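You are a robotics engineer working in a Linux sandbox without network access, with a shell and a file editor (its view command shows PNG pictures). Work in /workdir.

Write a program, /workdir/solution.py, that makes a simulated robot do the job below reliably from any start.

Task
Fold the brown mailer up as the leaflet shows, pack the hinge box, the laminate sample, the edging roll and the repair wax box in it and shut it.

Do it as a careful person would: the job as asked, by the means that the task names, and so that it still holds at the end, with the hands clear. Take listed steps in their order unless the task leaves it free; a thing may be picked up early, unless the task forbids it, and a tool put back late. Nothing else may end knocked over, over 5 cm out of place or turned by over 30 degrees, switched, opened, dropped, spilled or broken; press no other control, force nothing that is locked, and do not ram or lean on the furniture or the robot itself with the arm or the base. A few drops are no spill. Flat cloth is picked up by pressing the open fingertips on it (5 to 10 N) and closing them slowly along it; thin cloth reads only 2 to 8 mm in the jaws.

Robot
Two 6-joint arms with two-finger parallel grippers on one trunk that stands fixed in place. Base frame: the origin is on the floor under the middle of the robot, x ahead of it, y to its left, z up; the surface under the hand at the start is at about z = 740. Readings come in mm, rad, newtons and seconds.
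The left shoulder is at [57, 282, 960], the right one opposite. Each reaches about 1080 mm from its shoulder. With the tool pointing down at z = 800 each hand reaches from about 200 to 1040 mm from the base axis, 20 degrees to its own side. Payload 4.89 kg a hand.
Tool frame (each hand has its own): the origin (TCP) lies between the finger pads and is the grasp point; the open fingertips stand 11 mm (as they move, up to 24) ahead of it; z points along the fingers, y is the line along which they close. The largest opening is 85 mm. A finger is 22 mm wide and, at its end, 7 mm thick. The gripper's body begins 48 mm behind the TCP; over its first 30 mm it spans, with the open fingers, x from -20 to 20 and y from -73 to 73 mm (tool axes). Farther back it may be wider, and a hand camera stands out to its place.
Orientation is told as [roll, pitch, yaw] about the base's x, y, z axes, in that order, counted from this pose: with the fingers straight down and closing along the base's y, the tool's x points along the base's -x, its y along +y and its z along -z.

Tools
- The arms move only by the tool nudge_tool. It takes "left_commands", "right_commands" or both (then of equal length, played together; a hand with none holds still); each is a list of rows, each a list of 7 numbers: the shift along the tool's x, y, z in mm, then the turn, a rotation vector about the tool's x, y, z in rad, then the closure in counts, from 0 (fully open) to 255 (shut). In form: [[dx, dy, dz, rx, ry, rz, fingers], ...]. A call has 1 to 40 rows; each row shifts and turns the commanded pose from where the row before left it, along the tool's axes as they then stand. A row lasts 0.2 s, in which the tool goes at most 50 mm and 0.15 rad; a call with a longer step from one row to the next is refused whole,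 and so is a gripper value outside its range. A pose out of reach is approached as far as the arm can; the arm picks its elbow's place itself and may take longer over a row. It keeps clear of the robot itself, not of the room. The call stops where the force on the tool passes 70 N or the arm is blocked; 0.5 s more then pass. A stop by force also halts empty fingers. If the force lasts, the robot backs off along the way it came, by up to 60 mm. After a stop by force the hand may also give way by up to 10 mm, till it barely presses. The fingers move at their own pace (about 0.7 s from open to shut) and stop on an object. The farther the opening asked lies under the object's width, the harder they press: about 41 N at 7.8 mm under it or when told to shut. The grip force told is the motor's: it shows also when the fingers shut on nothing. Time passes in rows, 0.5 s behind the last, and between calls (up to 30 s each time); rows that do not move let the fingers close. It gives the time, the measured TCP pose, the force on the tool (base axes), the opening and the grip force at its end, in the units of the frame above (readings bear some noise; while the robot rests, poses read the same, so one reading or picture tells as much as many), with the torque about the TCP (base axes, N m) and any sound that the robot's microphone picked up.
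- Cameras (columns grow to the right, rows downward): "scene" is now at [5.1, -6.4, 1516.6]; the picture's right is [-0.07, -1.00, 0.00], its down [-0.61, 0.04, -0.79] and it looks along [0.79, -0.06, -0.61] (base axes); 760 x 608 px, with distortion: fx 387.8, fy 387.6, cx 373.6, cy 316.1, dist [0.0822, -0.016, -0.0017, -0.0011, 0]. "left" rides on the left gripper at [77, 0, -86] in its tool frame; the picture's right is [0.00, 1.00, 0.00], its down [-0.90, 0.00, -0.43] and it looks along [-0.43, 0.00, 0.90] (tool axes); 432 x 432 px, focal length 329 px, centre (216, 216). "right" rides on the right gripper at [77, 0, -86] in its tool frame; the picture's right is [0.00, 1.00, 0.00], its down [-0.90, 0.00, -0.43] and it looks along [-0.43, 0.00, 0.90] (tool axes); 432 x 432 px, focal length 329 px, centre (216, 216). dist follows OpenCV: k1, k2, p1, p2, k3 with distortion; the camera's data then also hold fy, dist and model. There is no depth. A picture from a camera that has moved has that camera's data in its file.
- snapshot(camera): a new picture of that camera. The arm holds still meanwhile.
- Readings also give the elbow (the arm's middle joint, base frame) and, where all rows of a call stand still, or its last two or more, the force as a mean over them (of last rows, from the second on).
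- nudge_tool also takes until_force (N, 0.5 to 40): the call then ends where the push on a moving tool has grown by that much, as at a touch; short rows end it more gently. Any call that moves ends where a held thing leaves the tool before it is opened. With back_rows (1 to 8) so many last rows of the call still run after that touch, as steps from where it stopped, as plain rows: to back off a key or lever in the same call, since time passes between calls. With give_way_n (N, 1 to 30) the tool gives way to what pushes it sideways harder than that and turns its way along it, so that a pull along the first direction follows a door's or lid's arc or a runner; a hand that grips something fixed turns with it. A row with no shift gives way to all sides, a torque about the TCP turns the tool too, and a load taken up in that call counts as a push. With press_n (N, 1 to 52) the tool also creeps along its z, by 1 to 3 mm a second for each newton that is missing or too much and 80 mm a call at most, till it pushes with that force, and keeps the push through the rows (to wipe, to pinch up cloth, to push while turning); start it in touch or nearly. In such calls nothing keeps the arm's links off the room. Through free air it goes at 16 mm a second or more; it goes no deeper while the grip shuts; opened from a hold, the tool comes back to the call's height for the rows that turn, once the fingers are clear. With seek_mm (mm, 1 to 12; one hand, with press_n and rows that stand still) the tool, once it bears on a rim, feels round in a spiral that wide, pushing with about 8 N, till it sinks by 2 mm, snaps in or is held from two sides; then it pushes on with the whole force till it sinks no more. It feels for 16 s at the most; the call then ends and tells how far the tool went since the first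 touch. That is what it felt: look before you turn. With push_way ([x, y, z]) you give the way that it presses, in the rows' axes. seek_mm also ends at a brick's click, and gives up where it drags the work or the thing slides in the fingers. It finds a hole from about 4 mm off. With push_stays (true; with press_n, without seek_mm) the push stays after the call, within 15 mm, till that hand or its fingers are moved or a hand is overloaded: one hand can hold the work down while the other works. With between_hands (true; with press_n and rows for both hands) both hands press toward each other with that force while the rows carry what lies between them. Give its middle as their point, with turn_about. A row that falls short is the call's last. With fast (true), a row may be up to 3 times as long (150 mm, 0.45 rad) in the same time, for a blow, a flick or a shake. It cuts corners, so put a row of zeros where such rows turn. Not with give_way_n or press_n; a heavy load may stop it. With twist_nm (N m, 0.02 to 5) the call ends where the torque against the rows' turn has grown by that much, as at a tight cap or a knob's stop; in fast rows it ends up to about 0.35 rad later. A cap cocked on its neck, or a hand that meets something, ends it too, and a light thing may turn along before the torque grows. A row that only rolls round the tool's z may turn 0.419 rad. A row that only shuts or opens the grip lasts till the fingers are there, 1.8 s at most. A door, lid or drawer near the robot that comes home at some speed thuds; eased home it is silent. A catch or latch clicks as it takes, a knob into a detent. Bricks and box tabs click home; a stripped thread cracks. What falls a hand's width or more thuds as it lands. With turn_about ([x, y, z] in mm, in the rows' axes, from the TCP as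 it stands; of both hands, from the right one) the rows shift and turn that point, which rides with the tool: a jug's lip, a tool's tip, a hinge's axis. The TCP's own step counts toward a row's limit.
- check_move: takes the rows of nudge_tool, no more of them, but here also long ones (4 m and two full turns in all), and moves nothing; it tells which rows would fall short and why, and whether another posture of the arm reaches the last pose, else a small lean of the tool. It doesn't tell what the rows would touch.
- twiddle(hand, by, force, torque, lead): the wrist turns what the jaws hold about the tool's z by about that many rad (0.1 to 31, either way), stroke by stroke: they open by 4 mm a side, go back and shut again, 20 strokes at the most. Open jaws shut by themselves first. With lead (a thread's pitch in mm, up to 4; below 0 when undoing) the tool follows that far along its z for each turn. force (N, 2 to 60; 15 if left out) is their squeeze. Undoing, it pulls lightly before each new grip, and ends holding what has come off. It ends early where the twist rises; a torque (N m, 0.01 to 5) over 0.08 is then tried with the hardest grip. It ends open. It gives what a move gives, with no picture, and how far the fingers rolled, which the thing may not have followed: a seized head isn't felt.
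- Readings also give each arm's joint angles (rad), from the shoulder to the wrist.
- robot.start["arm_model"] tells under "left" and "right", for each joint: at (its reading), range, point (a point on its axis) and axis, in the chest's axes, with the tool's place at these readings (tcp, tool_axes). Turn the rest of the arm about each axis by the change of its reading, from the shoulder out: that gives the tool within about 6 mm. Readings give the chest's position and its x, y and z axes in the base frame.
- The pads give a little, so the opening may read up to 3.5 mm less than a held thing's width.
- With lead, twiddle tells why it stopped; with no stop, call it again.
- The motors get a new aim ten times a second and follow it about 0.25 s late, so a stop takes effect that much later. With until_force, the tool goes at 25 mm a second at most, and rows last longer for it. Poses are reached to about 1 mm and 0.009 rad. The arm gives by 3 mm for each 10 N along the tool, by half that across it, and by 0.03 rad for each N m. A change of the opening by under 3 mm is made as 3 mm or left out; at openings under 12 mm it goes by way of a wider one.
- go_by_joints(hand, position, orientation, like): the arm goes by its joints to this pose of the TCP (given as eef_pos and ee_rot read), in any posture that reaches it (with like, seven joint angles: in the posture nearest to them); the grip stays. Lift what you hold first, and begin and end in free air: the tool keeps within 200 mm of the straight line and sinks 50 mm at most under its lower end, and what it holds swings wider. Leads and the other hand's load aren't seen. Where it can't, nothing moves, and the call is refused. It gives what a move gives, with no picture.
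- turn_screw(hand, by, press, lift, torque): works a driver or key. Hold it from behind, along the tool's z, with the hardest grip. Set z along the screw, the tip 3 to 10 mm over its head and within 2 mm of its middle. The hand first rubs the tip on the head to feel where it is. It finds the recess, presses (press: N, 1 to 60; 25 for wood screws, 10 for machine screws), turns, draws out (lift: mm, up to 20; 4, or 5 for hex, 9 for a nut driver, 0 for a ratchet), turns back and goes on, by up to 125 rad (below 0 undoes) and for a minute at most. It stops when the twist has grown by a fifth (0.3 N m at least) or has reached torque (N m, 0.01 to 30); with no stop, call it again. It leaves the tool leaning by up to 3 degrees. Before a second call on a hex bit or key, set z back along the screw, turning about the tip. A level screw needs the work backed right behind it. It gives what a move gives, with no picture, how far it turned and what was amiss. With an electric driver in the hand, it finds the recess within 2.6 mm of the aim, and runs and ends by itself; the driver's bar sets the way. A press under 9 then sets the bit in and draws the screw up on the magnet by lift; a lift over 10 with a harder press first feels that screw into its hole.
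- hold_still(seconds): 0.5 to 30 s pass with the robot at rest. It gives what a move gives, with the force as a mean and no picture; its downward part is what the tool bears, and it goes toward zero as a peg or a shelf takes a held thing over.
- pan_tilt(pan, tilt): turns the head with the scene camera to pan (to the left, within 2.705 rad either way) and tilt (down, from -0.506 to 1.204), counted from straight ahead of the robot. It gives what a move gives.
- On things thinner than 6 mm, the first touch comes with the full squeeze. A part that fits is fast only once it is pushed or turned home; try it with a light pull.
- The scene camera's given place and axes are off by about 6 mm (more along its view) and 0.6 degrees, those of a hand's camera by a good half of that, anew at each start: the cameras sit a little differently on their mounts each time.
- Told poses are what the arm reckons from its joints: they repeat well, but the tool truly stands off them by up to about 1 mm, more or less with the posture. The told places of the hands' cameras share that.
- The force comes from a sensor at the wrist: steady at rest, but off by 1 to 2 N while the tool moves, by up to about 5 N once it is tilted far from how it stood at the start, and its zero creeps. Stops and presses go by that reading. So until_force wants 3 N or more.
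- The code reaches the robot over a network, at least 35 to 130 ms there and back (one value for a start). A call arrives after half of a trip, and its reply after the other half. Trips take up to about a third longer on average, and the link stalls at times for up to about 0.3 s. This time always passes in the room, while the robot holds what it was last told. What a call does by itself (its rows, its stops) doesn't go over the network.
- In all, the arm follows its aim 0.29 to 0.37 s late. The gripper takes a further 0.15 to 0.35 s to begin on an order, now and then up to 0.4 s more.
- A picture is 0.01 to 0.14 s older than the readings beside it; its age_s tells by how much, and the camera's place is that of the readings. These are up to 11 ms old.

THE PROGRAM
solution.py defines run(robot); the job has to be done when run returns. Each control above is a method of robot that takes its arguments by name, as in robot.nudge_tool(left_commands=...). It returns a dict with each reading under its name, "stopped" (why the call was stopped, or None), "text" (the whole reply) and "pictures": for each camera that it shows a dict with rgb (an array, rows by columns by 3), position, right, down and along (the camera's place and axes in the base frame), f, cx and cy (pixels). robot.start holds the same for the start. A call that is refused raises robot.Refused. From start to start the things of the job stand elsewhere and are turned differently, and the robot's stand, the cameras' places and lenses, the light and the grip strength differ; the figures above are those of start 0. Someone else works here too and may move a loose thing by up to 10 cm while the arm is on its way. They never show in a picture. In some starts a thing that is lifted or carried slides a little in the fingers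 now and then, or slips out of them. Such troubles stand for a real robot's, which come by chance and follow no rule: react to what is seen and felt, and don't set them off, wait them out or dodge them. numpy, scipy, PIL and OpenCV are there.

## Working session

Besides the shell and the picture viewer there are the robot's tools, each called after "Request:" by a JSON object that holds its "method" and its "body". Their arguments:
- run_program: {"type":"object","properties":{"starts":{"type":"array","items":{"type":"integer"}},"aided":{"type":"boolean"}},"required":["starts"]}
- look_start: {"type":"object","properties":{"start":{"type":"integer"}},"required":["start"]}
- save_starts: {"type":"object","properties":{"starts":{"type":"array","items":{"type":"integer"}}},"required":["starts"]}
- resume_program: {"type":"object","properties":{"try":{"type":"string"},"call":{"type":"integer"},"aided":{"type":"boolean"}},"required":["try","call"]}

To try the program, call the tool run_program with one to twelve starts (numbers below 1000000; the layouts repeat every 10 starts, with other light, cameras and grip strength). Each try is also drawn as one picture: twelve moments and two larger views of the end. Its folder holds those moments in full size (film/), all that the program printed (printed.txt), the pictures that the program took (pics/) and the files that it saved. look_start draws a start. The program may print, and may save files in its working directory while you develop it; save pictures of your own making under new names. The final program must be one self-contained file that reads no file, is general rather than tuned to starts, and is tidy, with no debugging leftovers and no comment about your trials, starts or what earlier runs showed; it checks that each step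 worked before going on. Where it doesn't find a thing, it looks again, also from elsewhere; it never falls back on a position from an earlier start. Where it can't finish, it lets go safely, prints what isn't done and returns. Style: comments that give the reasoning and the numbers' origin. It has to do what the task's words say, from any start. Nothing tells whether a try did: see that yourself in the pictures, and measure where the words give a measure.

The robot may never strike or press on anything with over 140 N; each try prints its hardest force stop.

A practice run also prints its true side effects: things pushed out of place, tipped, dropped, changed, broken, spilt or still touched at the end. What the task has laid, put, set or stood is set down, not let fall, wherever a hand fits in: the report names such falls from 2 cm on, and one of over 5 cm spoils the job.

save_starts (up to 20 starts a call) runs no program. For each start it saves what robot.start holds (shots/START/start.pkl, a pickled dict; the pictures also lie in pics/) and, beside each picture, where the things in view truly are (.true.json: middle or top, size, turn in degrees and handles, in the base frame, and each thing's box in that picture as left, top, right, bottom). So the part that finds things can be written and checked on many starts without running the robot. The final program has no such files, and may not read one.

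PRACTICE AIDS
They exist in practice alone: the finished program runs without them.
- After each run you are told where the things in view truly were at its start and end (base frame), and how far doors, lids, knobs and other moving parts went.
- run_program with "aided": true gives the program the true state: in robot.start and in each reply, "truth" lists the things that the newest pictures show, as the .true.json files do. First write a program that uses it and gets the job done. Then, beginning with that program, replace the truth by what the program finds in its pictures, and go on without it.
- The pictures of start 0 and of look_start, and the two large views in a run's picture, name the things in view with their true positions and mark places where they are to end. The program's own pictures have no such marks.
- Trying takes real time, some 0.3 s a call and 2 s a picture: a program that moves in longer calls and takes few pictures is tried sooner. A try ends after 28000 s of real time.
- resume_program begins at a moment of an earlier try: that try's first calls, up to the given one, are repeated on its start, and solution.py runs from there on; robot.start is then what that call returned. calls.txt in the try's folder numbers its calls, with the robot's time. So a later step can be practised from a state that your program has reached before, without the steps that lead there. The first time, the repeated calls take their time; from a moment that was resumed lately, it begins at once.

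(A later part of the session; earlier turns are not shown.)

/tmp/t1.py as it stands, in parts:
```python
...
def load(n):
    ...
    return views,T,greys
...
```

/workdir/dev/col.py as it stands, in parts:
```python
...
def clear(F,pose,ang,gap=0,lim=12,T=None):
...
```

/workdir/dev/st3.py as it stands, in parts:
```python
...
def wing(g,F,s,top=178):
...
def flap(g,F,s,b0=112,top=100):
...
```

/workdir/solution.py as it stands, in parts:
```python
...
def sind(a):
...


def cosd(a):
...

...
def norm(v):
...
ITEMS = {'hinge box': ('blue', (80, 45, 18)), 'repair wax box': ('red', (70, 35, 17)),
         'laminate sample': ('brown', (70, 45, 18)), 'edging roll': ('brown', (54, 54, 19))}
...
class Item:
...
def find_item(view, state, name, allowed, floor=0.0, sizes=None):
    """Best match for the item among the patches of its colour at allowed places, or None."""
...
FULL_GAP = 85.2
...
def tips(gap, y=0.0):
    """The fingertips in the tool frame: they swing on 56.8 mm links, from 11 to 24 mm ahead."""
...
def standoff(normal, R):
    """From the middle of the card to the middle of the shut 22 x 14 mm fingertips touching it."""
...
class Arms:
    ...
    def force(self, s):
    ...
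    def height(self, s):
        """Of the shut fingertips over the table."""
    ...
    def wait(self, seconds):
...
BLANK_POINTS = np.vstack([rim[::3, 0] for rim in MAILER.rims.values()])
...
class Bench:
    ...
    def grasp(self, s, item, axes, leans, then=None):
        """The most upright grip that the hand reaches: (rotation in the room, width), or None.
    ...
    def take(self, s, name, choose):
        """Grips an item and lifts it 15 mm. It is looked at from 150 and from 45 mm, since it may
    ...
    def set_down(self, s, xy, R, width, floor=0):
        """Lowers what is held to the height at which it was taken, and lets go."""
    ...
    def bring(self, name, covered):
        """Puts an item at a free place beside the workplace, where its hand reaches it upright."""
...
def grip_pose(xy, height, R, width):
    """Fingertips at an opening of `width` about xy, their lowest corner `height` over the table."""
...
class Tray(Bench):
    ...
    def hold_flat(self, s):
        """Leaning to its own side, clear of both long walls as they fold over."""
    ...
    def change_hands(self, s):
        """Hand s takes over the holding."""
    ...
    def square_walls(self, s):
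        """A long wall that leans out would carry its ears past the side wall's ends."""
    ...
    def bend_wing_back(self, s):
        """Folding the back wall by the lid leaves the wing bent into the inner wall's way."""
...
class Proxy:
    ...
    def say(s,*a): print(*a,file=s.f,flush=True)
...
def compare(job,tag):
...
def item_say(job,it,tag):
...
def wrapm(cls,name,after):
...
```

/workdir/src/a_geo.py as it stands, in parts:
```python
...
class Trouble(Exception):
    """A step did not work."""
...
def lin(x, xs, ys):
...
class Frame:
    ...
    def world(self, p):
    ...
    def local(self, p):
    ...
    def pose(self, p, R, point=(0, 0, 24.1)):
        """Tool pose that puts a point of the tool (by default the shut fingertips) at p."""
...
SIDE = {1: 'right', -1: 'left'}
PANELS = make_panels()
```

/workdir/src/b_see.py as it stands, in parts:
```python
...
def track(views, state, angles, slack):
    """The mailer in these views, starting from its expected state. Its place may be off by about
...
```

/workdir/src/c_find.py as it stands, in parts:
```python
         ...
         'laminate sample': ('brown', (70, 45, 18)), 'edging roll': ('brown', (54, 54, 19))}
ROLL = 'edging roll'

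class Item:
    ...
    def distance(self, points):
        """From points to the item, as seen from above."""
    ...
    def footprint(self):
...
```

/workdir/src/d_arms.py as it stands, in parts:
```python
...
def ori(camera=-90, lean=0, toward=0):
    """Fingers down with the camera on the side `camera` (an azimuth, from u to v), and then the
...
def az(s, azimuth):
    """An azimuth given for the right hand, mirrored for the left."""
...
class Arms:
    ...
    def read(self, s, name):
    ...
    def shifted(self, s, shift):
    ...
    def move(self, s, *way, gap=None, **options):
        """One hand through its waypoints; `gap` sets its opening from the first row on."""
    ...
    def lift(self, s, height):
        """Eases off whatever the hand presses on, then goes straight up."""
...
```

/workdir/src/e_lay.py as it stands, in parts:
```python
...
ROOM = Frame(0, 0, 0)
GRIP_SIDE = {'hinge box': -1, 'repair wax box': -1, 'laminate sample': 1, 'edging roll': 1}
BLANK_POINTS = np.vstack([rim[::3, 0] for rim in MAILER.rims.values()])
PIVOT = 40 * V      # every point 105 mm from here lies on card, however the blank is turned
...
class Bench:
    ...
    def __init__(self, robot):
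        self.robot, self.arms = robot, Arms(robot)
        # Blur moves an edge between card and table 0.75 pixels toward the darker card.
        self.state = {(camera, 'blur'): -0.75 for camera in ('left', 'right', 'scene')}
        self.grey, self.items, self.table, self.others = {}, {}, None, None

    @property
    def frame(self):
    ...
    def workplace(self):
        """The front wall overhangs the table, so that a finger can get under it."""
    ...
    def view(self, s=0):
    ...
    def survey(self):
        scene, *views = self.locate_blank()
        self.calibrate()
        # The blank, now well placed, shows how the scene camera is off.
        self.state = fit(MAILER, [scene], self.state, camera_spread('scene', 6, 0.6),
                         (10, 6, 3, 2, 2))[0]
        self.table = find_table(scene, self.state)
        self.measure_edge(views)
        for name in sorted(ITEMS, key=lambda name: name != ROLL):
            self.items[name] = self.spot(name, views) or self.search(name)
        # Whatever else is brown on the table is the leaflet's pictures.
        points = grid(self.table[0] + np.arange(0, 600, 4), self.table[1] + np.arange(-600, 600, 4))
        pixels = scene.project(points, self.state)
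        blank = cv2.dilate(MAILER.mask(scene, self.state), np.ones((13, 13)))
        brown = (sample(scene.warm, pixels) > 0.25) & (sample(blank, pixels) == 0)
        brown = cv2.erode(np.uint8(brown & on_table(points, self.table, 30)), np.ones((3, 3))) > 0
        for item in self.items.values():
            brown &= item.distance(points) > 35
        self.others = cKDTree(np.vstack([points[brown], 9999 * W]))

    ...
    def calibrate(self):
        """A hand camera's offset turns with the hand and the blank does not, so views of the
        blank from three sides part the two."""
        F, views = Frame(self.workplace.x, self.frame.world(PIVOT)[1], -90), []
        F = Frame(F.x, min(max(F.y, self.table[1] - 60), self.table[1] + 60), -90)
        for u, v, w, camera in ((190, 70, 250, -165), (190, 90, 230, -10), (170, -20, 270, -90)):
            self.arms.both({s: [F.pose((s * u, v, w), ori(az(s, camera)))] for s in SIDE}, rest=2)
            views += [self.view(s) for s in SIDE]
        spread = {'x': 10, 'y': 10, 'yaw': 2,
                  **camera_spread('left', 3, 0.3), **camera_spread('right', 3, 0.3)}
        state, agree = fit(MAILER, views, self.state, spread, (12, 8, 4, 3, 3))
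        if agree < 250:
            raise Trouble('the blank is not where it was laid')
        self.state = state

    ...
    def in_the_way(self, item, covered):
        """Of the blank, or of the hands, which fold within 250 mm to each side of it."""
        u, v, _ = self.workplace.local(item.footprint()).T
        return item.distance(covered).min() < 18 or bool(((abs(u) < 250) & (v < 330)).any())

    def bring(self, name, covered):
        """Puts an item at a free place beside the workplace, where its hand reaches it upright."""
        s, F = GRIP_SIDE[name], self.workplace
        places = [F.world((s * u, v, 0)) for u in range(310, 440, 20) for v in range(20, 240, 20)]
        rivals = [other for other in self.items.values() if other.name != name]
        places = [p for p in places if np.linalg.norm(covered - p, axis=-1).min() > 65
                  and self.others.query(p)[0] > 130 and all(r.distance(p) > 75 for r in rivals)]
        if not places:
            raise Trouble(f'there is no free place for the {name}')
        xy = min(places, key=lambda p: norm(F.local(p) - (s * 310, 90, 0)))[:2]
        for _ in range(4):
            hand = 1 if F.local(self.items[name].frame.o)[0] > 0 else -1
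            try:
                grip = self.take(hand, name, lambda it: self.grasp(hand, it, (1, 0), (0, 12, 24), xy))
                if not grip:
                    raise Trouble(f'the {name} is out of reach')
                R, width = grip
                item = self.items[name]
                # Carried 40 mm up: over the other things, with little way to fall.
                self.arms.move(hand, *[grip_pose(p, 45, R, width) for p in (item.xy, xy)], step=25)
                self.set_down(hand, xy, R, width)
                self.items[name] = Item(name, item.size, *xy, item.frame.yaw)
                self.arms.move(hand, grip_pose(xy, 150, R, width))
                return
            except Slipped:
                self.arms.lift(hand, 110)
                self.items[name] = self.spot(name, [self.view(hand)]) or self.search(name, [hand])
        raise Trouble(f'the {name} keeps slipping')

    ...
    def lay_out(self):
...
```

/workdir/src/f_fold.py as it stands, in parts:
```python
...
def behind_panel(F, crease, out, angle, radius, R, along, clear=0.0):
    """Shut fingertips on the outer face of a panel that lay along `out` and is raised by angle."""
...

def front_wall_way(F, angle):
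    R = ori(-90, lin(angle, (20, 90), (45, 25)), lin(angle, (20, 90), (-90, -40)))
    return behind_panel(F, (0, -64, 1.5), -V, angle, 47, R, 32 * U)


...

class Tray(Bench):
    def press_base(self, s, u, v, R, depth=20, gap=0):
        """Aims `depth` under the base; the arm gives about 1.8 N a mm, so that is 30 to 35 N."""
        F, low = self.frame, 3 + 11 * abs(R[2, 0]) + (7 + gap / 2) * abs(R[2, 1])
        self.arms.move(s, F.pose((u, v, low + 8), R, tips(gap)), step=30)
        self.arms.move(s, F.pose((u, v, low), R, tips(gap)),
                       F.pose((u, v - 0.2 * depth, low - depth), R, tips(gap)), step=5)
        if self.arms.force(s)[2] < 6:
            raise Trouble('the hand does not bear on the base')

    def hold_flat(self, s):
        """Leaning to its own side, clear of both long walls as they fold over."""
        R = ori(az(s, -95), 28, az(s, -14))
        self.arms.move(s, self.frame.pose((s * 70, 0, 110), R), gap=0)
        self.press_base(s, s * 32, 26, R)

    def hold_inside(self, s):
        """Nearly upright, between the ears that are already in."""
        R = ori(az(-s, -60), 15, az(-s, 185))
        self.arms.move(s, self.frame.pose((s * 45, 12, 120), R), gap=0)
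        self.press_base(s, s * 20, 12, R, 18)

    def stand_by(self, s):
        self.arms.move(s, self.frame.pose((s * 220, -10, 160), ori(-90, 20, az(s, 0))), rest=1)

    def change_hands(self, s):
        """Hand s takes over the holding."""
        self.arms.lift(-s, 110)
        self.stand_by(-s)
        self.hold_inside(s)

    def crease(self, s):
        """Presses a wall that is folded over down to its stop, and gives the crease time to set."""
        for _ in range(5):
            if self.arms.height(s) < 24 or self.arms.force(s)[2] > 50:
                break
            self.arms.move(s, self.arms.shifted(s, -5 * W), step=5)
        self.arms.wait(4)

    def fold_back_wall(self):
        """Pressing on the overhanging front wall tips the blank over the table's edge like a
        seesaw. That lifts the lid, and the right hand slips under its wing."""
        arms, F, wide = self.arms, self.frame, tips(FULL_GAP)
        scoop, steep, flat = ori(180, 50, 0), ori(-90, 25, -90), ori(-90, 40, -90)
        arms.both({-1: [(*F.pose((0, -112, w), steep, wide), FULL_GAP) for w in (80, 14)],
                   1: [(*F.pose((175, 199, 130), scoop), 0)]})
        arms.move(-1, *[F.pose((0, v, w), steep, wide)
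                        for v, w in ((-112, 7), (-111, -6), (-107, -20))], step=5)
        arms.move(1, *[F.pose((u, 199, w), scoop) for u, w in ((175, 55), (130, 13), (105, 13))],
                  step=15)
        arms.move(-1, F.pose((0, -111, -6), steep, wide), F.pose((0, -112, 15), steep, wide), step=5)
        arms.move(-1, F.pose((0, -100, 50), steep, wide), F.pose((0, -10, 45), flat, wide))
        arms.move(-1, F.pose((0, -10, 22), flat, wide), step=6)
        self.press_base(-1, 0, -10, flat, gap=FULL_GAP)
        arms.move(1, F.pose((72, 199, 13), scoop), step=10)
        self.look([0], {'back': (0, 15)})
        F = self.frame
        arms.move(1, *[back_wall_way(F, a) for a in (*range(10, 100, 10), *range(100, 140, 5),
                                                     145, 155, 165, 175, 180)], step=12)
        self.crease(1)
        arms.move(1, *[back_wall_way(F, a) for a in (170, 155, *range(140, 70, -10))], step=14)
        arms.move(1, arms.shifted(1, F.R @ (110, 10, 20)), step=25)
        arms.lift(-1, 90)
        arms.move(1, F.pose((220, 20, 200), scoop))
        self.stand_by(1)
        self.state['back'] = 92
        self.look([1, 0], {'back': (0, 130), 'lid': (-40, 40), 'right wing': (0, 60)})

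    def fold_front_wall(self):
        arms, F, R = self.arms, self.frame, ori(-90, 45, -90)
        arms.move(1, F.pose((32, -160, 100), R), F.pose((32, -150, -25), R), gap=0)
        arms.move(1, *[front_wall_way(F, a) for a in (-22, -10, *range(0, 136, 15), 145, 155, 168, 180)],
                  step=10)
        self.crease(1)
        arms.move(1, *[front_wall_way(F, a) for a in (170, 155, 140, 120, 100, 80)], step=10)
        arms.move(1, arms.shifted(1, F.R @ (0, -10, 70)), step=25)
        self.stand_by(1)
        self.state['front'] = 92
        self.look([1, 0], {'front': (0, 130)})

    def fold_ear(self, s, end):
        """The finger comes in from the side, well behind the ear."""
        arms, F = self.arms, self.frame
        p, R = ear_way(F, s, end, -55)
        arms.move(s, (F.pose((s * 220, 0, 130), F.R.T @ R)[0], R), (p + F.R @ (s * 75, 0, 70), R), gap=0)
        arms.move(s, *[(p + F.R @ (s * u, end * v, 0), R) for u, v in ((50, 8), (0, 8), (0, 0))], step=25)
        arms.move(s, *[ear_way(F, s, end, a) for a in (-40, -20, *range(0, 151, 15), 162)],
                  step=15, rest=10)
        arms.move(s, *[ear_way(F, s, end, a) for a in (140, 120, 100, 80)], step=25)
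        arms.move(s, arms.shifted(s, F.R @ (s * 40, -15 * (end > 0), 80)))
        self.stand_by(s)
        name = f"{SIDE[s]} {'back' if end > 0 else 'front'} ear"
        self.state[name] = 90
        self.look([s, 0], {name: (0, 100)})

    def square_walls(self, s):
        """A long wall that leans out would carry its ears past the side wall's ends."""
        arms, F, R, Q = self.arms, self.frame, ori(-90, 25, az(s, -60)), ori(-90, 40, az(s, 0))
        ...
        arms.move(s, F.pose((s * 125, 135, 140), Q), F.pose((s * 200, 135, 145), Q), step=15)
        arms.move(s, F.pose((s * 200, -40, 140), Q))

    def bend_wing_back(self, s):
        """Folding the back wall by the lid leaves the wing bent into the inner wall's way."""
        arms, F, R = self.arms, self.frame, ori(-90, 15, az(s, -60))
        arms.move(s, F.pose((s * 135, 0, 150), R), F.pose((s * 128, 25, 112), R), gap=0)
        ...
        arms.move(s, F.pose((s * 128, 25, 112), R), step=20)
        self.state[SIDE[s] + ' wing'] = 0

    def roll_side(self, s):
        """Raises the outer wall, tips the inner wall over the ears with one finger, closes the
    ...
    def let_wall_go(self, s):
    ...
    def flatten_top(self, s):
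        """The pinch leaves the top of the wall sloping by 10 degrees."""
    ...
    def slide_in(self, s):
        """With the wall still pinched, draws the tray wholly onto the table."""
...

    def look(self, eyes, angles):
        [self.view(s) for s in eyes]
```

```bash
cd /workdir && python3 - <<'E'
p='src/f_fold.py'; s=open(p).read()
def rep(a,b,n=1):
    global s
    assert s.count(a)>=1,a
    s=s.replace(a,b)
rep('''class Tray(Bench):
    def press_base(''','''class Tray(Bench):
    def look(self, eyes, angles=None):
        """Finds the mailer again in new pictures from these hands and the head (0)."""
        views = [self.view(s) for s in eyes]
        for slack in (4, 15):
            state, agree = track(views, self.state, angles or {}, slack)
            # Over 100 points of the outline agree in each view when the fit is right.
            if agree > 60 * len(views):
                self.state = state
                return views
        raise Trouble('the mailer does not look as it should')

    def insist(self, s, step, *args):
        """Up to three goes at a step of hand s, which raises Trouble unless it worked."""
        for goes_left in (2, 1, 0):
            try:
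                return step(s, *args)
            except Trouble as trouble:
                if not goes_left:
                    raise
                print(f'Trying again: {trouble}.')
                self.arms.lift(s, 100)
                self.stand_by(s)
                self.look([s, 0])

    def check_fold(self, s, name, span, least):
        """Panel `name` should now stand square; `span` is where else it might be."""
        self.state[name] = 90
        self.look([s, 0], {name: span})
        if self.state[name] < least:
            raise Trouble(f'the panel "{name}" stands at only {self.state[name]:.0f} degrees')

    def press_base(''')
rep('''        self.press_base(s, s * 32, 26, R)
''','''        self.press_base(s, s * 32, 26, R)
        self.look([-s, 0])
''')
rep('''        self.hold_inside(s)

''','''        self.look([-s, s, 0])
        self.hold_inside(s)
        self.look([-s, 0])

''')
rep('''        self.look([0], {'back': (0, 15)})
''','''        self.state.update({'back': 12, 'lid': 5, 'right wing': 55})
        self.look([0], {'back': (0, 15), 'right wing': (0, 60)})
''')
rep('''        self.state['back'] = 92
        self.look([1, 0], {'back': (0, 130), 'lid': (-40, 40), 'right wing': (0, 60)})

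    def fold_front_wall(self):
        arms, F, R = self.arms, self.frame, ori(-90, 45, -90)
        arms.move(1, F.pose((32, -160, 100), R), F.pose((32, -150, -25), R), gap=0)
        arms.move(1, *[front_wall_way(F, a) for a in (-22, -10, *range(0, 136, 15), 145, 155, 168, 180)],
                  step=10)
        self.crease(1)
        arms.move(1, *[front_wall_way(F, a) for a in (170, 155, 140, 120, 100, 80)], step=10)
        arms.move(1, arms.shifted(1, F.R @ (0, -10, 70)), step=25)
        self.stand_by(1)
        self.state['front'] = 92
        self.look([1, 0], {'front': (0, 130)})
''','''        # Folding a wall right over bends its ears, and the lid, backward against the table.
        self.state.update({'back': 90, 'lid': -23, 'right wing': 33,
                           'left back ear': -44, 'right back ear': -44})
        self.look([1, 0], {'back': (0, 130), 'lid': (-40, 40), 'right wing': (0, 60)})

    def raise_back_wall(self):
        for _ in range(3):
            self.fold_back_wall()
            if self.state['back'] > 60:
                return
            self.state.update(dict.fromkeys(PANELS, 0))
            self.lay_out()
        raise Trouble('the back wall did not come up')

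    def fold_front_wall(self, s):
        """The finger comes up from under the table's edge."""
        arms, F, R = self.arms, self.frame, ori(-90, 45, -90)
        arms.move(s, F.pose((s * 32, -160, 100), R), F.pose((s * 32, -150, -25), R), gap=0)
        arms.move(s, *[front_wall_way(F, s, a)
                       for a in (-22, -10, *range(0, 136, 15), 145, 155, 168, 180)], step=10)
        self.crease(s)
        arms.move(s, *[front_wall_way(F, s, a) for a in (170, 155, 140, 120, 100, 80)], step=10)
        arms.move(s, arms.shifted(s, F.R @ (0, -10, 70)), step=25)
        self.stand_by(s)
        self.state.update({'left front ear': -44, 'right front ear': -44})
        self.check_fold(s, 'front', (0, 130), 60)
''')
rep('''def front_wall_way(F, angle):
    R = ori(-90, lin(angle, (20, 90), (45, 25)), lin(angle, (20, 90), (-90, -40)))
    return behind_panel(F, (0, -64, 1.5), -V, angle, 47, R, 32 * U)''','''def front_wall_way(F, s, angle):
    R = ori(-90, lin(angle, (20, 90), (45, 25)), az(s, lin(angle, (20, 90), (-90, -40))))
    return behind_panel(F, (0, -64, 1.5), -V, angle, 47, R, s * 32 * U)''')
rep('''        name = f"{SIDE[s]} {'back' if end > 0 else 'front'} ear"
        self.state[name] = 90
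        self.look([s, 0], {name: (0, 100)})
''','''        self.check_fold(s, f"{SIDE[s]} {'back' if end > 0 else 'front'} ear", (-45, 100), 70)
''')
rep('''        arms.move(s, F.pose((s * 200, -40, 140), Q))
''','''        arms.move(s, F.pose((s * 200, -40, 140), Q))
        self.stand_by(s)
        self.state.update(front=92, back=92)
        self.look([s, 0])
''')
rep('''        self.state[SIDE[s] + ' wing'] = 0
''','''        self.state[SIDE[s] + ' wing'] = 0
''')
s=s[:s.index('    def look(self, eyes, angles):\n        [self')]
s+='''    def lock_side(self, s, last):
        self.roll_side(s)
        if last:
            self.slide_in(s)
        self.let_wall_go(s)
        self.flatten_top(s)
        self.stand_by(s)
        self.look([s, 0])
'''
open(p,'w').write(s)

p='src/e_lay.py'; s=open(p).read()
rep('''        F, views = Frame(self.workplace.x, self.frame.world(PIVOT)[1], -90), []
        F = Frame(F.x, min(max(F.y, self.table[1] - 60), self.table[1] + 60), -90)
''','''        y = np.clip(self.frame.world(PIVOT)[1], self.table[1] - 60, self.table[1] + 60)
        F, views = Frame(self.workplace.x, y, -90), []
''')
rep('''GRIP_SIDE = {'hinge box': -1, 'repair wax box': -1, 'laminate sample': 1, 'edging roll': 1}
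''','''# Each hand packs one of the large things and one of the small. The wax box is gripped along its
# length (axis 0), so that the gripper's wide body lies along the tray's.
LARGE, SMALL = ('hinge box', 'laminate sample'), (WAX, ROLL)
PACK_AXIS = {**dict.fromkeys(LARGE, 1), **dict.fromkeys(SMALL, 0)}
''')
rep('''        self.grey, self.items, self.table, self.others = {}, {}, None, None
''','''        self.grey, self.items, self.sides, self.table, self.others = {}, {}, {}, None, None
''')
rep('''        # Whatever else is brown''','''        for pair in (LARGE, SMALL):
            self.sides.update(zip(sorted(pair, key=lambda name: self.items[name].xy[1]), (1, -1)))
        # Whatever else is brown''')
rep('''        """Of the blank, or of the hands, which fold within 250 mm to each side of it."""
        u, v, _ = self.workplace.local(item.footprint()).T
        return item.distance(covered).min() < 18 or bool(((abs(u) < 250) & (v < 330)).any())
''','''        """Of the blank, or of the hands, which fold within 250 mm to each side of it. An item
        should also lie on the side of the hand that is to pack it, and well within its reach."""
        u, v, _ = self.workplace.local(item.footprint()).T
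        return (item.distance(covered).min() < 18 or (self.sides[item.name] * u).min() < 250
                or v.max() > 330)
''')
rep("s, F = GRIP_SIDE[name], self.workplace","s, F = self.sides[name], self.workplace")
open(p,'w').write(s)
p='src/c_find.py'; s=open(p).read()
rep("ROLL = 'edging roll'","WAX, ROLL = 'repair wax box', 'edging roll'")
open(p,'w').write(s)
E
python3 - <<'E'
import json,glob
for n in range(10):
    T={}
    for f in glob.glob(f'/workdir/shots/{n}/**/*.true.json',recursive=True):
        d=json.load(open(f)); d=d if isinstance(d,list) else d.get('things',d)
        for t in d: T[t['name']]=t
    print(n,{k[:9]:[round(x) for x in t.get('centre',t.get('middle',t.get('top')))[:2]]+[round(t.get('yaw',0))] for k,t in T.items() if not k.startswith('brown mailer ')})
E
```

```text
0 {'brown mai': [732, -31, -113], 'hinge box': [770, 417, -20], 'laminate ': [858, -321, 146], 'edging ro': [678, -456, -45], 'repair wa': [623, 159, -150]}
1 {'brown mai': [753, -91, -112], 'hinge box': [892, 211, 38], 'laminate ': [969, -405, -93], 'edging ro': [825, -462, -170], 'repair wa': [750, 348, 64]}
2 {'brown mai': [762, -21, -123], 'hinge box': [907, 308, -68], 'laminate ': [806, -443, -57], 'edging ro': [721, -332, -97], 'repair wa': [638, 191, 31]}
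3 {'brown mai': [749, -76, -103], 'hinge box': [742, 239, -61], 'laminate ': [735, -385, -33], 'edging ro': [958, -440, 101], 'repair wa': [966, 193, 21]}
4 {'brown mai': [745, 28, -101], 'hinge box': [750, 361, -165], 'laminate ': [797, -330, -84], 'edging ro': [701, -380, 41], 'repair wa': [930, 274, 171]}
5 {'brown mai': [734, -28, -91], 'hinge box': [767, 327, 34], 'laminate ': [781, -321, -92], 'edging ro': [647, -285, 45], 'repair wa': [648, 302, -20]}
6 {'brown mai': [717, 27, -103], 'hinge box': [700, 378, 67], 'laminate ': [778, -335, 136], 'edging ro': [846, -241, 57], 'repair wa': [884, 230, 13]}
7 {'brown mai': [734, 18, -83], 'hinge box': [859, 376, -54], 'laminate ': [687, -276, 160], 'edging ro': [808, -338, 38], 'repair wa': [718, 317, -7]}
8 {'brown mai': [877, -80, 132], 'hinge box': [694, 195, 69], 'laminate ': [847, -392, -133], 'edging ro': [740, -442, 10], 'repair wa': [801, 174, 15]}
9 {'brown mai': [774, -227, 7], 'hinge box': [718, 123, -128], 'laminate ': [825, -482, 9], 'edging ro': [711, -457, -171], 'repair wa': [764, 251, 131]}
```

```bash
cd /workdir && cat > src/g_pack.py <<'E'


# ---------------------------------------------------------------- packing
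# Inside, the tray measures 190 x 125 mm. The large things go along the back wall and the small ones
# before them. The lid's wings need 7 mm along the sides, and its flap 8 mm along the front.

FLOOR = 3


class Packer(Tray):
    holder = 0

    def hold_rim(self, s, depth):
        """Hand s presses on top of its side wall, leaning out of the way; the other one lets go."""
        arms, F, R = self.arms, self.frame, ori(az(s, 0), 32, az(s, -66))
        if self.holder != s:
            arms.move(s, F.pose((s * 190, -10, 150), R), F.pose((s * 115, -14, 100), R), gap=0)
            arms.move(s, F.pose((s * 107, -14, 80), R), step=15)
        arms.move(s, F.pose((s * 107, -14, 71), R),
                  F.pose((s * (107 - depth / 20), -14 - depth / 10, 71 - depth), R), step=5)
        if arms.force(s)[2] < 4:
            raise Trouble('the hand does not bear on the side wall')
        if self.holder == -s:
            self.leave_rim()
        self.holder = s

    def leave_rim(self):
        s, self.holder = self.holder, 0
        self.arms.lift(s, 20)
        self.arms.move(s, self.arms.shifted(s, self.frame.R @ (s * 60, -10, 30)))
        self.stand_by(s)

    def beside(self, s, height=125):
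        """On the way between the tray and the table, clear of the lid's wing."""
        return self.frame.pose((s * 270, -15, height), ori())[0], self.arms.aim[s][1]

    def shove(self, s, start, end, R, gap):
        """The gripper is too wide to set things against a wall, so its fingertips push them there."""
        def at(p, w):
            return (*self.frame.pose((*p, w), R, tips(gap)), gap)

        self.arms.move(s, at(start, 90), at(start, 35))
        if not self.arms.move(s, at(start, 11), step=8, touch=10):
            self.arms.move(s, at(end, 11), step=6, rest=1)
            self.arms.move(s, at(0.9 * np.array(end) + 0.1 * np.array(start), 14))
        self.arms.lift(s, 105)

    def put_in(self, s, name, width):
        arms, F = self.arms, self.frame
        if name in LARGE:
            u, v, R = s * (82 - ITEMS[name][1][0] / 2), 0, F.R @ ori(az(s, 0))
        else:
            u, v, R = s * (20 if name == WAX else 30), -20, F.R @ ori()
        xy = F.world((u, v, 0))[:2]
        arms.move(s, arms.shifted(s, 25 * W), self.beside(s, 100), step=30)
        arms.move(s, grip_pose(xy, 100, R, width), step=30)
        self.set_down(s, xy, R, width, FLOOR)
        arms.move(s, grip_pose(xy, 90, R, width), step=25)
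        if name in LARGE:
            self.shove(s, (u, -38), (u, 0.5), ori(-90, 6, 90), 15)
        elif name == WAX:
            self.shove(s, (-s * 34, v), (s, v), ori(-90, 12, az(s, 0)), 0)

    def peer(self, s):
        """A picture straight down into the tray."""
        self.arms.move(s, (*self.frame.pose((s * 10, -10, 120), ori(-90, 0, -90), tips(FULL_GAP)),
                           FULL_GAP), rest=2)
        return self.view(s)

    def in_tray(self, name, view):
        def allowed(point):
            u, v, _ = self.frame.local(point)
            twin = [item for other, item in self.items.items()
                    if other != name and ITEMS[other][0] == ITEMS[name][0]]
            return abs(u) < 90 and abs(v) < 58 and all(t.distance(point) > 5 for t in twin)

        item = find_item(view, self.state, name, allowed, FLOOR)
        return item if item and item.misfit < 4.5 else None

    def pack(self, name):
        s = self.sides[name]
        if self.holder != -s:
            self.hold_rim(-s, 10)
        for _ in range(5):
            try:
                self.arms.move(s, self.beside(s))
                grip = self.take(s, name, lambda item: self.grasp(s, item, [PACK_AXIS[name]], [0]))
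                if not grip:
                    self.bring(name, self.frame.world(BLANK_POINTS))
                    continue
                self.put_in(s, name, grip[1])
            except Slipped:
                print(f'The {name} slipped out of the fingers.')
                self.arms.lift(s, max(125 - self.arms.height(s), 10))
                self.arms.move(s, self.beside(s))
                continue
            item = self.in_tray(name, self.peer(s))
            if item:
                self.items[name] = item
            return
        raise Trouble(f'the {name} could not be put in')
E
cat > src/h_shut.py <<'E'


# ---------------------------------------------------------------- shutting
# The lid turns about the top of the back wall. Its opening is counted from shut (0); left alone
# it stands at about 113 degrees.

LID_HINGE, LID_LENGTH = np.array([0, 64, 64.5]), 124.7


def lid_axes(opening):
    """Along the lid from its hinge, and out of its inner face."""
    return (np.array([0, -cosd(opening), sind(opening)]),
            np.array([0, -sind(opening), -cosd(opening)]))


def wing_fork_way(F, s, opening, angle, gap, turn=None):
    """Fingers astride a wing, coming from above and outside; they lead it by 8 degrees."""
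    along, inward = lid_axes(opening)
    turn = angle + 8 * (angle > 0) if turn is None else turn
    out = s * cosd(turn) * U + sind(turn) * inward
    x, z = cosd(55) * out - sind(55) * along, -sind(55) * out - cosd(55) * along
    p = LID_HINGE + 62 * along + s * (92.2 + 24 * cosd(angle)) * U + 24 * sind(angle) * inward
    return (*F.pose(p, np.stack([x, np.cross(z, x), z], 1), tips(gap)), gap)


def wing_push_way(F, s, opening, angle, clear=0.0):
    """Shut fingertips on the outer face of a wing."""
    along, inward = lid_axes(opening)
    R = ori(az(s, lin(angle, (30, 130), (-90, -60))), lin(angle, (30, 130), (50, 35)),
            az(s, lin(angle, (0, 60, 140), (18, 0, -55))))
    radius, normal = lin(angle, (0, 90), (41, 44)), s * sind(angle) * U - cosd(angle) * inward
    return F.pose(LID_HINGE + lin(angle, (0, 90), (52, 62)) * along
                  + s * (92.2 + radius * cosd(angle)) * U + radius * sind(angle) * inward
                  + normal * (clear + standoff(normal, R)), R)


def flap_way(F, s, opening, angle, gap, lean, radius=22):
    """Fingers astride the flap."""
    p = (LID_HINGE + LID_LENGTH * lid_axes(opening)[0] + radius * lid_axes(opening - angle)[0]
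         + s * 40 * U)
    return (*F.pose(p, ori(az(s, 0), lean, -90), tips(gap)), gap)


def lid_way(F, s, opening, clear=0.0):
    """Shut fingertips on the lid's outer face."""
    along, inward = lid_axes(opening)
    R = ori(-90, lin(opening, (50, 110), (0, 12)), az(s, 0))
    return F.pose(LID_HINGE + 108 * along - inward * (clear + standoff(inward, R)) + s * 10 * U, R)


def rear_finger_way(F, s, opening, gap, lean, radius=89):
    """The rear finger of the open hand on the lid."""
    along, inward = lid_axes(opening)
    return (*F.pose(LID_HINGE + radius * along - 1.5 * inward + s * 25 * U,
                    ori(az(s, 0), lean, -90), tips(gap, -s * gap / 2)), gap)


def tuck_way(F, s, opening, angle):
    """One fingertip on the lid and one on the flap, each 36 mm from the crease between them."""
    (along, inward), (down, inside) = lid_axes(opening), lid_axes(opening - angle)
    crease = LID_HINGE + LID_LENGTH * along + s * 25 * U
    a, b = crease - 36 * along - 1.5 * inward, crease + 36 * down - 1.5 * inside
    gap = norm(a - b)
    return (*F.pose((a + b) / 2, ori(az(s, 0), angle / 2 - opening, -90), tips(gap)), gap)


class Job(Packer):
    @property
    def opening(self):
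        return 180 - self.state['back'] - self.state['lid']

    def fold_wing(self, s):
        """A push from behind would swing the whole lid, so the wing is first turned between the
        fingers. Then it can be pushed from the side, right over onto the lid."""
        arms, F = self.arms, self.frame
        p, R, gap = wing_fork_way(F, s, self.opening, 0, 70)
        arms.move(s, (F.pose((s * 230, 20, 170), ori())[0], R, gap), (p - 60 * R[:, 2], R))
        arms.move(s, (p, R), step=15)
        arms.move(s, *[wing_fork_way(F, s, b, 0, g) for b, g in ((self.opening, 40), (110, 20), (108, 8))],
                  step=10, rest=3)
        arms.move(s, *[wing_fork_way(F, s, 108, a, 8) for a in (10, 20, 35, 50, 65, 80)], step=12)
        arms.move(s, *[wing_fork_way(F, s, 110, a, g, a) for a, g in ((65, 10), (50, 20), (40, 36))],
                  step=15)
        arms.move(s, arms.shifted(s, -60 * arms.aim[s][1][:, 2]), step=20)
        self.push_wing(s)
        self.state.update(back=90, lid=-22)
        self.check_fold(s, SIDE[s] + ' wing', (-10, 100), 70)

    def push_wing(self, s):
        arms, F = self.arms, self.frame
        p, R = wing_push_way(F, s, 118, 20, 10)
        arms.move(s, (p + F.R @ (s * 60, 0, 30), R, 0))
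        arms.move(s, (p, R), step=20)
        arms.move(s, *[wing_push_way(F, s, lin(a, (30, 80, 150), (114, 106, 112)), a)
                       for a in (*range(30, 170, 15), 178)], step=10)
        arms.wait(4)
        arms.move(s, *[wing_push_way(F, s, 112, a) for a in range(160, 50, -20)], step=20)
        arms.move(s, arms.shifted(s, F.R @ (s * 70, -20, 40)))
        self.stand_by(s)

    def fold_flap(self, s):
        """Turned between the fingers by 100 degrees, it stays at about 57."""
        arms, F = self.arms, self.frame
        p, R, gap = flap_way(F, s, self.opening, 0, 80, 5)
        arms.move(s, F.pose((s * 200, 0, 250), ori(az(s, -45), 10, -90)), (p + 60 * W, R, gap))
        arms.move(s, (p, R), step=15)
        arms.move(s, *[flap_way(F, s, b, 0, g, 0) for b, g in ((105, 60), (98, 40), (92, 20), (90, 8))],
                  step=10, rest=3)
        angles = (10, 20, 30, 40, 55, 70, 85, 100)
        openings = np.interp(angles, (20, 100), (90, 115))
        arms.move(s, *[flap_way(F, s, b, a, 8, 98 - b + a) for a, b in zip(angles, openings)], step=12)
        arms.wait(3)
        arms.move(s, *[flap_way(F, s, 112, a, g, a - 22) for a, g in ((85, 8), (70, 10), (58, 30))],
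                  step=15)
        arms.move(s, flap_way(F, s, 112, 58, 30, 36, 85), step=20)
        arms.move(s, F.pose((s * 200, 0, 230), ori(-90, 20, az(s, 0))), gap=0)
        self.stand_by(s)
        self.state['flap'] = 57
        self.look([s, 0], {'flap': (0, 90), 'lid': (-30, 20)})

    def lower_lid(self, s):
        """Brings the wings down into the tray. One that lands on a wall is felt as a push."""
        arms, F = self.arms, self.frame
        p, R = lid_way(F, s, 122, 8)
        arms.move(s, F.pose((s * 170, 60, 200), F.R.T @ R), (p + F.R @ (s * 130, 0, 0), R), (p, R), gap=0)
        arms.move(s, *[lid_way(F, s, b) for b in (110, 100, 90, 80)], step=10)
        blocked = arms.move(s, *[lid_way(F, s, b) for b in range(70, 20, -10)], step=10, touch=8)
        if not blocked:
            arms.wait(3)
            arms.move(s, *[lid_way(F, s, b) for b in range(40, 90, 10)], step=20)
        arms.lift(s, 70)
        arms.move(s, F.pose((s * 200, 0, 230), ori(-90, 20, az(s, 0))))
        self.stand_by(s)
        self.state['lid'] = 33
        self.look([s, 0], {'lid': (-30, 60), 'flap': (0, 90)})
        if blocked:
            raise Trouble('a wing met a side wall')

    def shut(self, s):
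        """Two fingertips close the angle between lid and flap while they bring the flap's edge
        down behind the front wall. Then the rear one presses the lid home."""
        arms, F = self.arms, self.frame
        p, R, gap = rear_finger_way(F, s, 72, 80, -12, 95)
        arms.move(s, F.pose((s * 200, 0, 230), ori(az(s, -45))), (p + 50 * W, R, gap))
        arms.move(s, (p, R), rear_finger_way(F, s, 62, 75, -14, 92), rear_finger_way(F, s, 52, 70, -16),
                  step=12)
        arms.move(s, *[tuck_way(F, s, *a) for a in ((46, 68), (42, 78), (38, 92), (34, 106), (31, 114),
                                                    (26, 116), (20, 113))], step=6)
        arms.move(s, rear_finger_way(F, s, 19, 60, 25), rear_finger_way(F, s, 18, 84, 10), step=10)
        arms.move(s, *[rear_finger_way(F, s, b, 84, 5) for b in (12, 6, 0, -3)], step=5)
        arms.wait(4)
        arms.move(s, arms.shifted(s, 60 * W), step=10)
        self.stand_by(s)
        self.state.update(lid=90, flap=90)
        self.look([s, 0], {'lid': (-30, 90), 'flap': (0, 90)})

    def steps(self):
        def packing(s, pair):
            return lambda: self.pack(next(name for name in pair if self.sides[name] == s * self.sides[WAX]))

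        return [
            ('survey', self.survey),
            ('lay', self.lay_out),
            ('back', self.raise_back_wall),
            ('hold', lambda: self.hold_flat(-1)),
            ('front', lambda: self.insist(1, self.fold_front_wall)),
            ('rbe', lambda: self.insist(1, self.fold_ear, 1)),
            ('rfe', lambda: self.insist(1, self.fold_ear, -1)),
            ('swap', lambda: self.change_hands(1)),
            ('lbe', lambda: self.insist(-1, self.fold_ear, 1)),
            ('lfe', lambda: self.insist(-1, self.fold_ear, -1)),
            ('square', lambda: self.square_walls(-1)),
            ('lroll', lambda: self.lock_side(-1, False)),
            ('swap2', lambda: self.change_hands(-1)),
            ('wingb', lambda: self.bend_wing_back(1)),
            ('rroll', lambda: self.lock_side(1, True)),
            ('p1', packing(1, LARGE)),
            ('p2', packing(1, SMALL)),
            ('p3', packing(-1, LARGE)),
            ('p4', packing(-1, SMALL)),
            ('rwing', lambda: (self.arms.move(1, self.beside(1)), self.stand_by(1), self.hold_rim(-1, 22), self.look([1, 0]), self.insist(1, self.fold_wing))),
            ('lwing', lambda: (self.hold_rim(1, 22), self.look([-1, 0]), self.insist(-1, self.fold_wing))),
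            ('flap', lambda: self.insist(-1, self.fold_flap)),
            ('lower', lambda: self.insist(-1, self.lower_lid)),
            ('shut', lambda: self.insist(-1, self.shut)),
            ('end', lambda: (self.leave_rim(), self.look([1, -1, 0]))),
        ]
E
cat > dev/run.py <<'E'
_track=track
def track(views,state,angles,slack):
    r=_track(views,state,angles,slack); AG.append(r[1]); return r
AG=[]
def _look(j,r,a): compare(j,f'look {AG}'); AG.clear()
wrapm(Tray,'look',_look)
wrapm(Packer,'in_tray',lambda j,r,a:item_say(j,r,'in_tray '+a[0][:5]))
RESUME=None
def run(robot):
    p=Proxy(robot); first=0
    if RESUME:
        d=pickle.load(open(f'/workdir/runs/{RESUME[0]}/s_{RESUME[1]}.pkl','rb'))
        if 'left_eef_pos' not in p.start: p.start=robot.hold_still(seconds=0.5); d['n']+=1
    j=Job(p); p.job=j
    if RESUME: j.__dict__.update(d['job']); j.arms.aim=d['aim']; p.n=d['n']; first=d['i']; j.items={k:Item(k,*v) for k,v in d['items'].items()}
    try:
        for i,(name,f) in list(enumerate(j.steps()))[first:]:
            pickle.dump({'job':{k:v for k,v in j.__dict__.items() if k not in('robot','arms','items')},'items':{k:(v.size,*v.xy,v.frame.yaw) for k,v in j.items.items()},'aim':j.arms.aim,'n':p.n,'i':i},open(f's_{name}.pkl','wb'))
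            p.say('#### step',name,'after call',p.n); f()
        print('done',p.t)
    except Trouble as e:
        print('TROUBLE',name,e); p.say(traceback.format_exc())
E
./mk && python3 -m pyflakes solution.py 2>/dev/null | head
```

```text
(no output)
```

Request:
{"method": "run_program", "body": {"starts": [0,1], "aided": true}}

```text
start 0: the program ran to its end; ended at 730 s after 438 calls; force stops 0; side effects: none; picture: runs/044_start0/film.png
truly, at the start (base frame, mm): brown mailer middle [732.0, -31.0, 741.0], turned -113.0 degrees; hinge box middle [770.0, 417.0, 749.0], turned -20.0 degrees; brown mailer inside top [736.0, -32.0, 743.0], turned -113.0 degrees; laminate sample middle [858.0, -321.0, 749.0], turned 146.0 degrees; edging roll middle [678.0, -456.0, 749.0], turned -45.0 degrees; repair wax box middle [623.0, 159.0, 748.0], turned -150.0 degrees; brown mailer left front ear middle [696.0, 124.0, 741.0], turned to -0.0 degrees (shut 90.0, open 0.0); brown mailer right inner wall middle [651.0, -218.0, 741.0], turned to 0.0 degrees (shut 90.0, open 0.0); brown mailer right wall top middle [665.0, -187.0, 741.0], turned to 0.0 degrees (shut 90.0, open 0.0); brown mailer right outer wall middle [679.0, -155.0, 741.0], turned to 0.0 degrees (shut 90.0, open 0.0); brown mailer right back ear middle [768.0, -186.0, 741.0], turned to 0.0 degrees (shut 90.0, open 0.0); brown mailer left inner wall middle [813.0, 157.0, 741.0], turned to 0.0 degrees (shut 90.0, open 0.0); brown mailer left wall top middle [799.0, 125.0, 741.0], turned to 0.0 degrees (shut 90.0, open 0.0); brown mailer left outer wall middle [785.0, 93.0, 741.0], turned to 0.0 degrees (shut 90.0, open 0.0); brown mailer right front ear middle [595.0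, -112.0, 741.0], turned to -0.0 degrees (shut 90.0, open 0.0); brown mailer right lid wing middle [862.0, -212.0, 741.0], turned to 0.0 degrees (shut 90.0, open 0.0)
truly, at the end (base frame, mm): brown mailer left wall top middle [661.0, 69.0, 804.0], turned to 91.8 degrees (shut 90.0, open 0.0); brown mailer right wall top middle [657.0, -131.0, 804.0], turned to 93.9 degrees (shut 90.0, open 0.0); brown mailer left outer wall middle [661.0, 72.0, 773.0], turned to 89.6 degrees (shut 90.0, open 0.0); brown mailer right outer wall middle [657.0, -135.0, 773.0], turned to 89.6 degrees (shut 90.0, open 0.0); brown mailer left lid wing middle [661.0, 59.0, 779.0], turned to 93.5 degrees (shut 90.0, open 0.0); brown mailer left inner wall middle [661.0, 65.0, 773.0], turned to 87.6 degrees (shut 90.0, open 0.0); brown mailer right lid wing middle [658.0, -122.0, 779.0], turned to 93.0 degrees (shut 90.0, open 0.0); brown mailer right inner wall middle [657.0, -128.0, 773.0], turned to 85.5 degrees (shut 90.0, open 0.0); brown mailer lid middle [660.0, -31.0, 802.0], turned to 91.4 degrees (shut 90.0, open 0.0); brown mailer tuck flap middle [598.0, -30.0, 772.0], turned to 88.2 degrees (shut 90.0, open 0.0); brown mailer front wall middle [595.0, -30.0, 773.0], turned to 89.4 degrees (shut 90.0, open 0.0); brown mailer back wall middle [723.0, -32.0, 773.0], turned to 90.7 degrees (shut 90.0, open 0.0); leaflet middle [1031.0, 352.0, 873.0], turned -95.0 degrees
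truly, parts that move: brown mailer left front ear turns from 90 (shut) to 0 (open) degrees: -0 at the start, -78.9 to 158.7 on the way, 89.6 at the end; brown mailer right inner wall turns from 90 (shut) to 0 (open) degrees: 0 at the start, 0 to 108.1 on the way, 85.5 at the end; brown mailer right wall top turns from 90 (shut) to 0 (open) degrees: 0 at the start, 0 to 94.3 on the way, 93.9 at the end; brown mailer right outer wall turns from 90 (shut) to 0 (open) degrees: 0 at the start, 0 to 90.4 on the way, 89.6 at the end; brown mailer right back ear turns from 90 (shut) to 0 (open) degrees: 0 at the start, -78.9 to 158.1 on the way, 89.6 at the end; brown mailer left inner wall turns from 90 (shut) to 0 (open) degrees: 0 at the start, 0 to 110.6 on the way, 87.6 at the end; brown mailer left wall top turns from 90 (shut) to 0 (open) degrees: 0 at the start, 0 to 93 on the way, 91.8 at the end; brown mailer left outer wall turns from 90 (shut) to 0 (open) degrees: 0 at the start, 0 to 90.4 on the way, 89.6 at the end
The hinge box slipped out of the fingers.
The laminate sample slipped out of the fingers.
done 729.3

start 1: the program ran to its end; ended at 347 s after 185 calls; force stops 0; side effects: spares mailer is still touched; spares mailer front is still touched; picture: runs/044_start1/film.png
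truly, at the start (base frame, mm): brown mailer middle [753.0, -91.0, 741.0], turned -112.0 degrees; hinge box middle [892.0, 211.0, 749.0], turned 38.0 degrees; brown mailer inside top [757.0, -93.0, 743.0], turned -112.0 degrees; laminate sample middle [969.0, -405.0, 749.0], turned -93.0 degrees; edging roll middle [825.0, -462.0, 749.0], turned -170.0 degrees; repair wax box middle [750.0, 348.0, 748.0], turned 64.0 degrees; brown mailer right inner wall middle [678.0, -281.0, 741.0], turned to 0.0 degrees (shut 90.0, open 0.0); brown mailer right wall top middle [690.0, -249.0, 741.0], turned to 0.0 degrees (shut 90.0, open 0.0); brown mailer right outer wall middle [703.0, -217.0, 741.0], turned to 0.0 degrees (shut 90.0, open 0.0); brown mailer right back ear middle [793.0, -246.0, 741.0], turned to 0.0 degrees (shut 90.0, open 0.0); brown mailer right front ear middle [618.0, -176.0, 741.0], turned to -0.0 degrees (shut 90.0, open 0.0); brown mailer right lid wing middle [888.0, -270.0, 741.0], turned to 0.0 degrees (shut 90.0, open 0.0); brown mailer left front ear middle [714.0, 63.0, 741.0], turned to -0.0 degrees (shut 90.0, open 0.0); brown mailer front wall middle [665.0, -56.0, 741.0], turned to 0.0 degrees (shut 90.0, open 0.0); brown mailer back wall middle [842.0, -127.0, 741.0], turned to -0.0 degrees (shut 90.0, open 0.0)
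truly, at the end (base frame, mm): brown mailer middle [698.0, -68.0, 741.0], turned -124.0 degrees; hinge box middle [745.0, 229.0, 749.0], turned 37.0 degrees; brown mailer inside top [701.0, -71.0, 743.0], turned -124.0 degrees; laminate sample middle [969.0, -405.0, 749.0], turned -93.0 degrees; brown mailer left front ear middle [722.0, 37.0, 774.0], turned to 87.5 degrees (shut 90.0, open 0.0); brown mailer front wall middle [642.0, -31.0, 773.0], turned to 84.2 degrees (shut 90.0, open 0.0); brown mailer right front ear middle [609.0, -131.0, 774.0], turned to 87.3 degrees (shut 90.0, open 0.0); brown mailer right back ear middle [677.0, -178.0, 778.0], turned to 84.3 degrees (shut 90.0, open 0.0); brown mailer back wall middle [757.0, -108.0, 772.0], turned to 75.6 degrees (shut 90.0, open 0.0); brown mailer right outer wall middle [623.0, -181.0, 742.0], turned to 0.1 degrees (shut 90.0, open 0.0); brown mailer left outer wall middle [767.0, 35.0, 765.0], turned to 48.9 degrees (shut 90.0, open 0.0); brown mailer left wall top middle [779.0, 52.0, 793.0], turned to 30.8 degrees (shut 90.0, open 0.0); brown mailer left inner wall middle [776.0, 49.0, 826.0], turned to 19.2 degrees (shut 90.0, open 0.0); brown mailer left back ear middle [791.0, -8.0, 778.0], turned to 85.3 degrees (shut 90.0, open 0.0); brown mailer right wall top middle [603.0, -210.0, 742.0], turned to 0.1 degrees (shut 90.0, open 0.0); brown mailer lid middle [798.0, -135.0, 850.0], turned to -26.0 degrees (shut 90.0, open 0.0)
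truly, parts that move: brown mailer right inner wall turns from 90 (shut) to 0 (open) degrees: 0 at the start, 0 to 0 on the way, 0 at the end; brown mailer right wall top turns from 90 (shut) to 0 (open) degrees: 0 at the start, 0 to 0.1 on the way, 0.1 at the end; brown mailer right outer wall turns from 90 (shut) to 0 (open) degrees: 0 at the start, 0 to 0.2 on the way, 0.1 at the end; brown mailer right back ear turns from 90 (shut) to 0 (open) degrees: 0 at the start, -78.9 to 156.1 on the way, 84.3 at the end; brown mailer right front ear turns from 90 (shut) to 0 (open) degrees: -0 at the start, -77.6 to 158.4 on the way, 87.3 at the end; brown mailer right lid wing turns from 90 (shut) to 0 (open) degrees: 0 at the start, 0 to 54.3 on the way, 31.7 at the end; brown mailer left front ear turns from 90 (shut) to 0 (open) degrees: -0 at the start, -78.9 to 158.4 on the way, 87.5 at the end; brown mailer front wall turns from 90 (shut) to 0 (open) degrees: 0 at the start, -1.9 to 161.5 on the way, 84.2 at the end
TROUBLE lroll the tabs of the left wall did not click home
```

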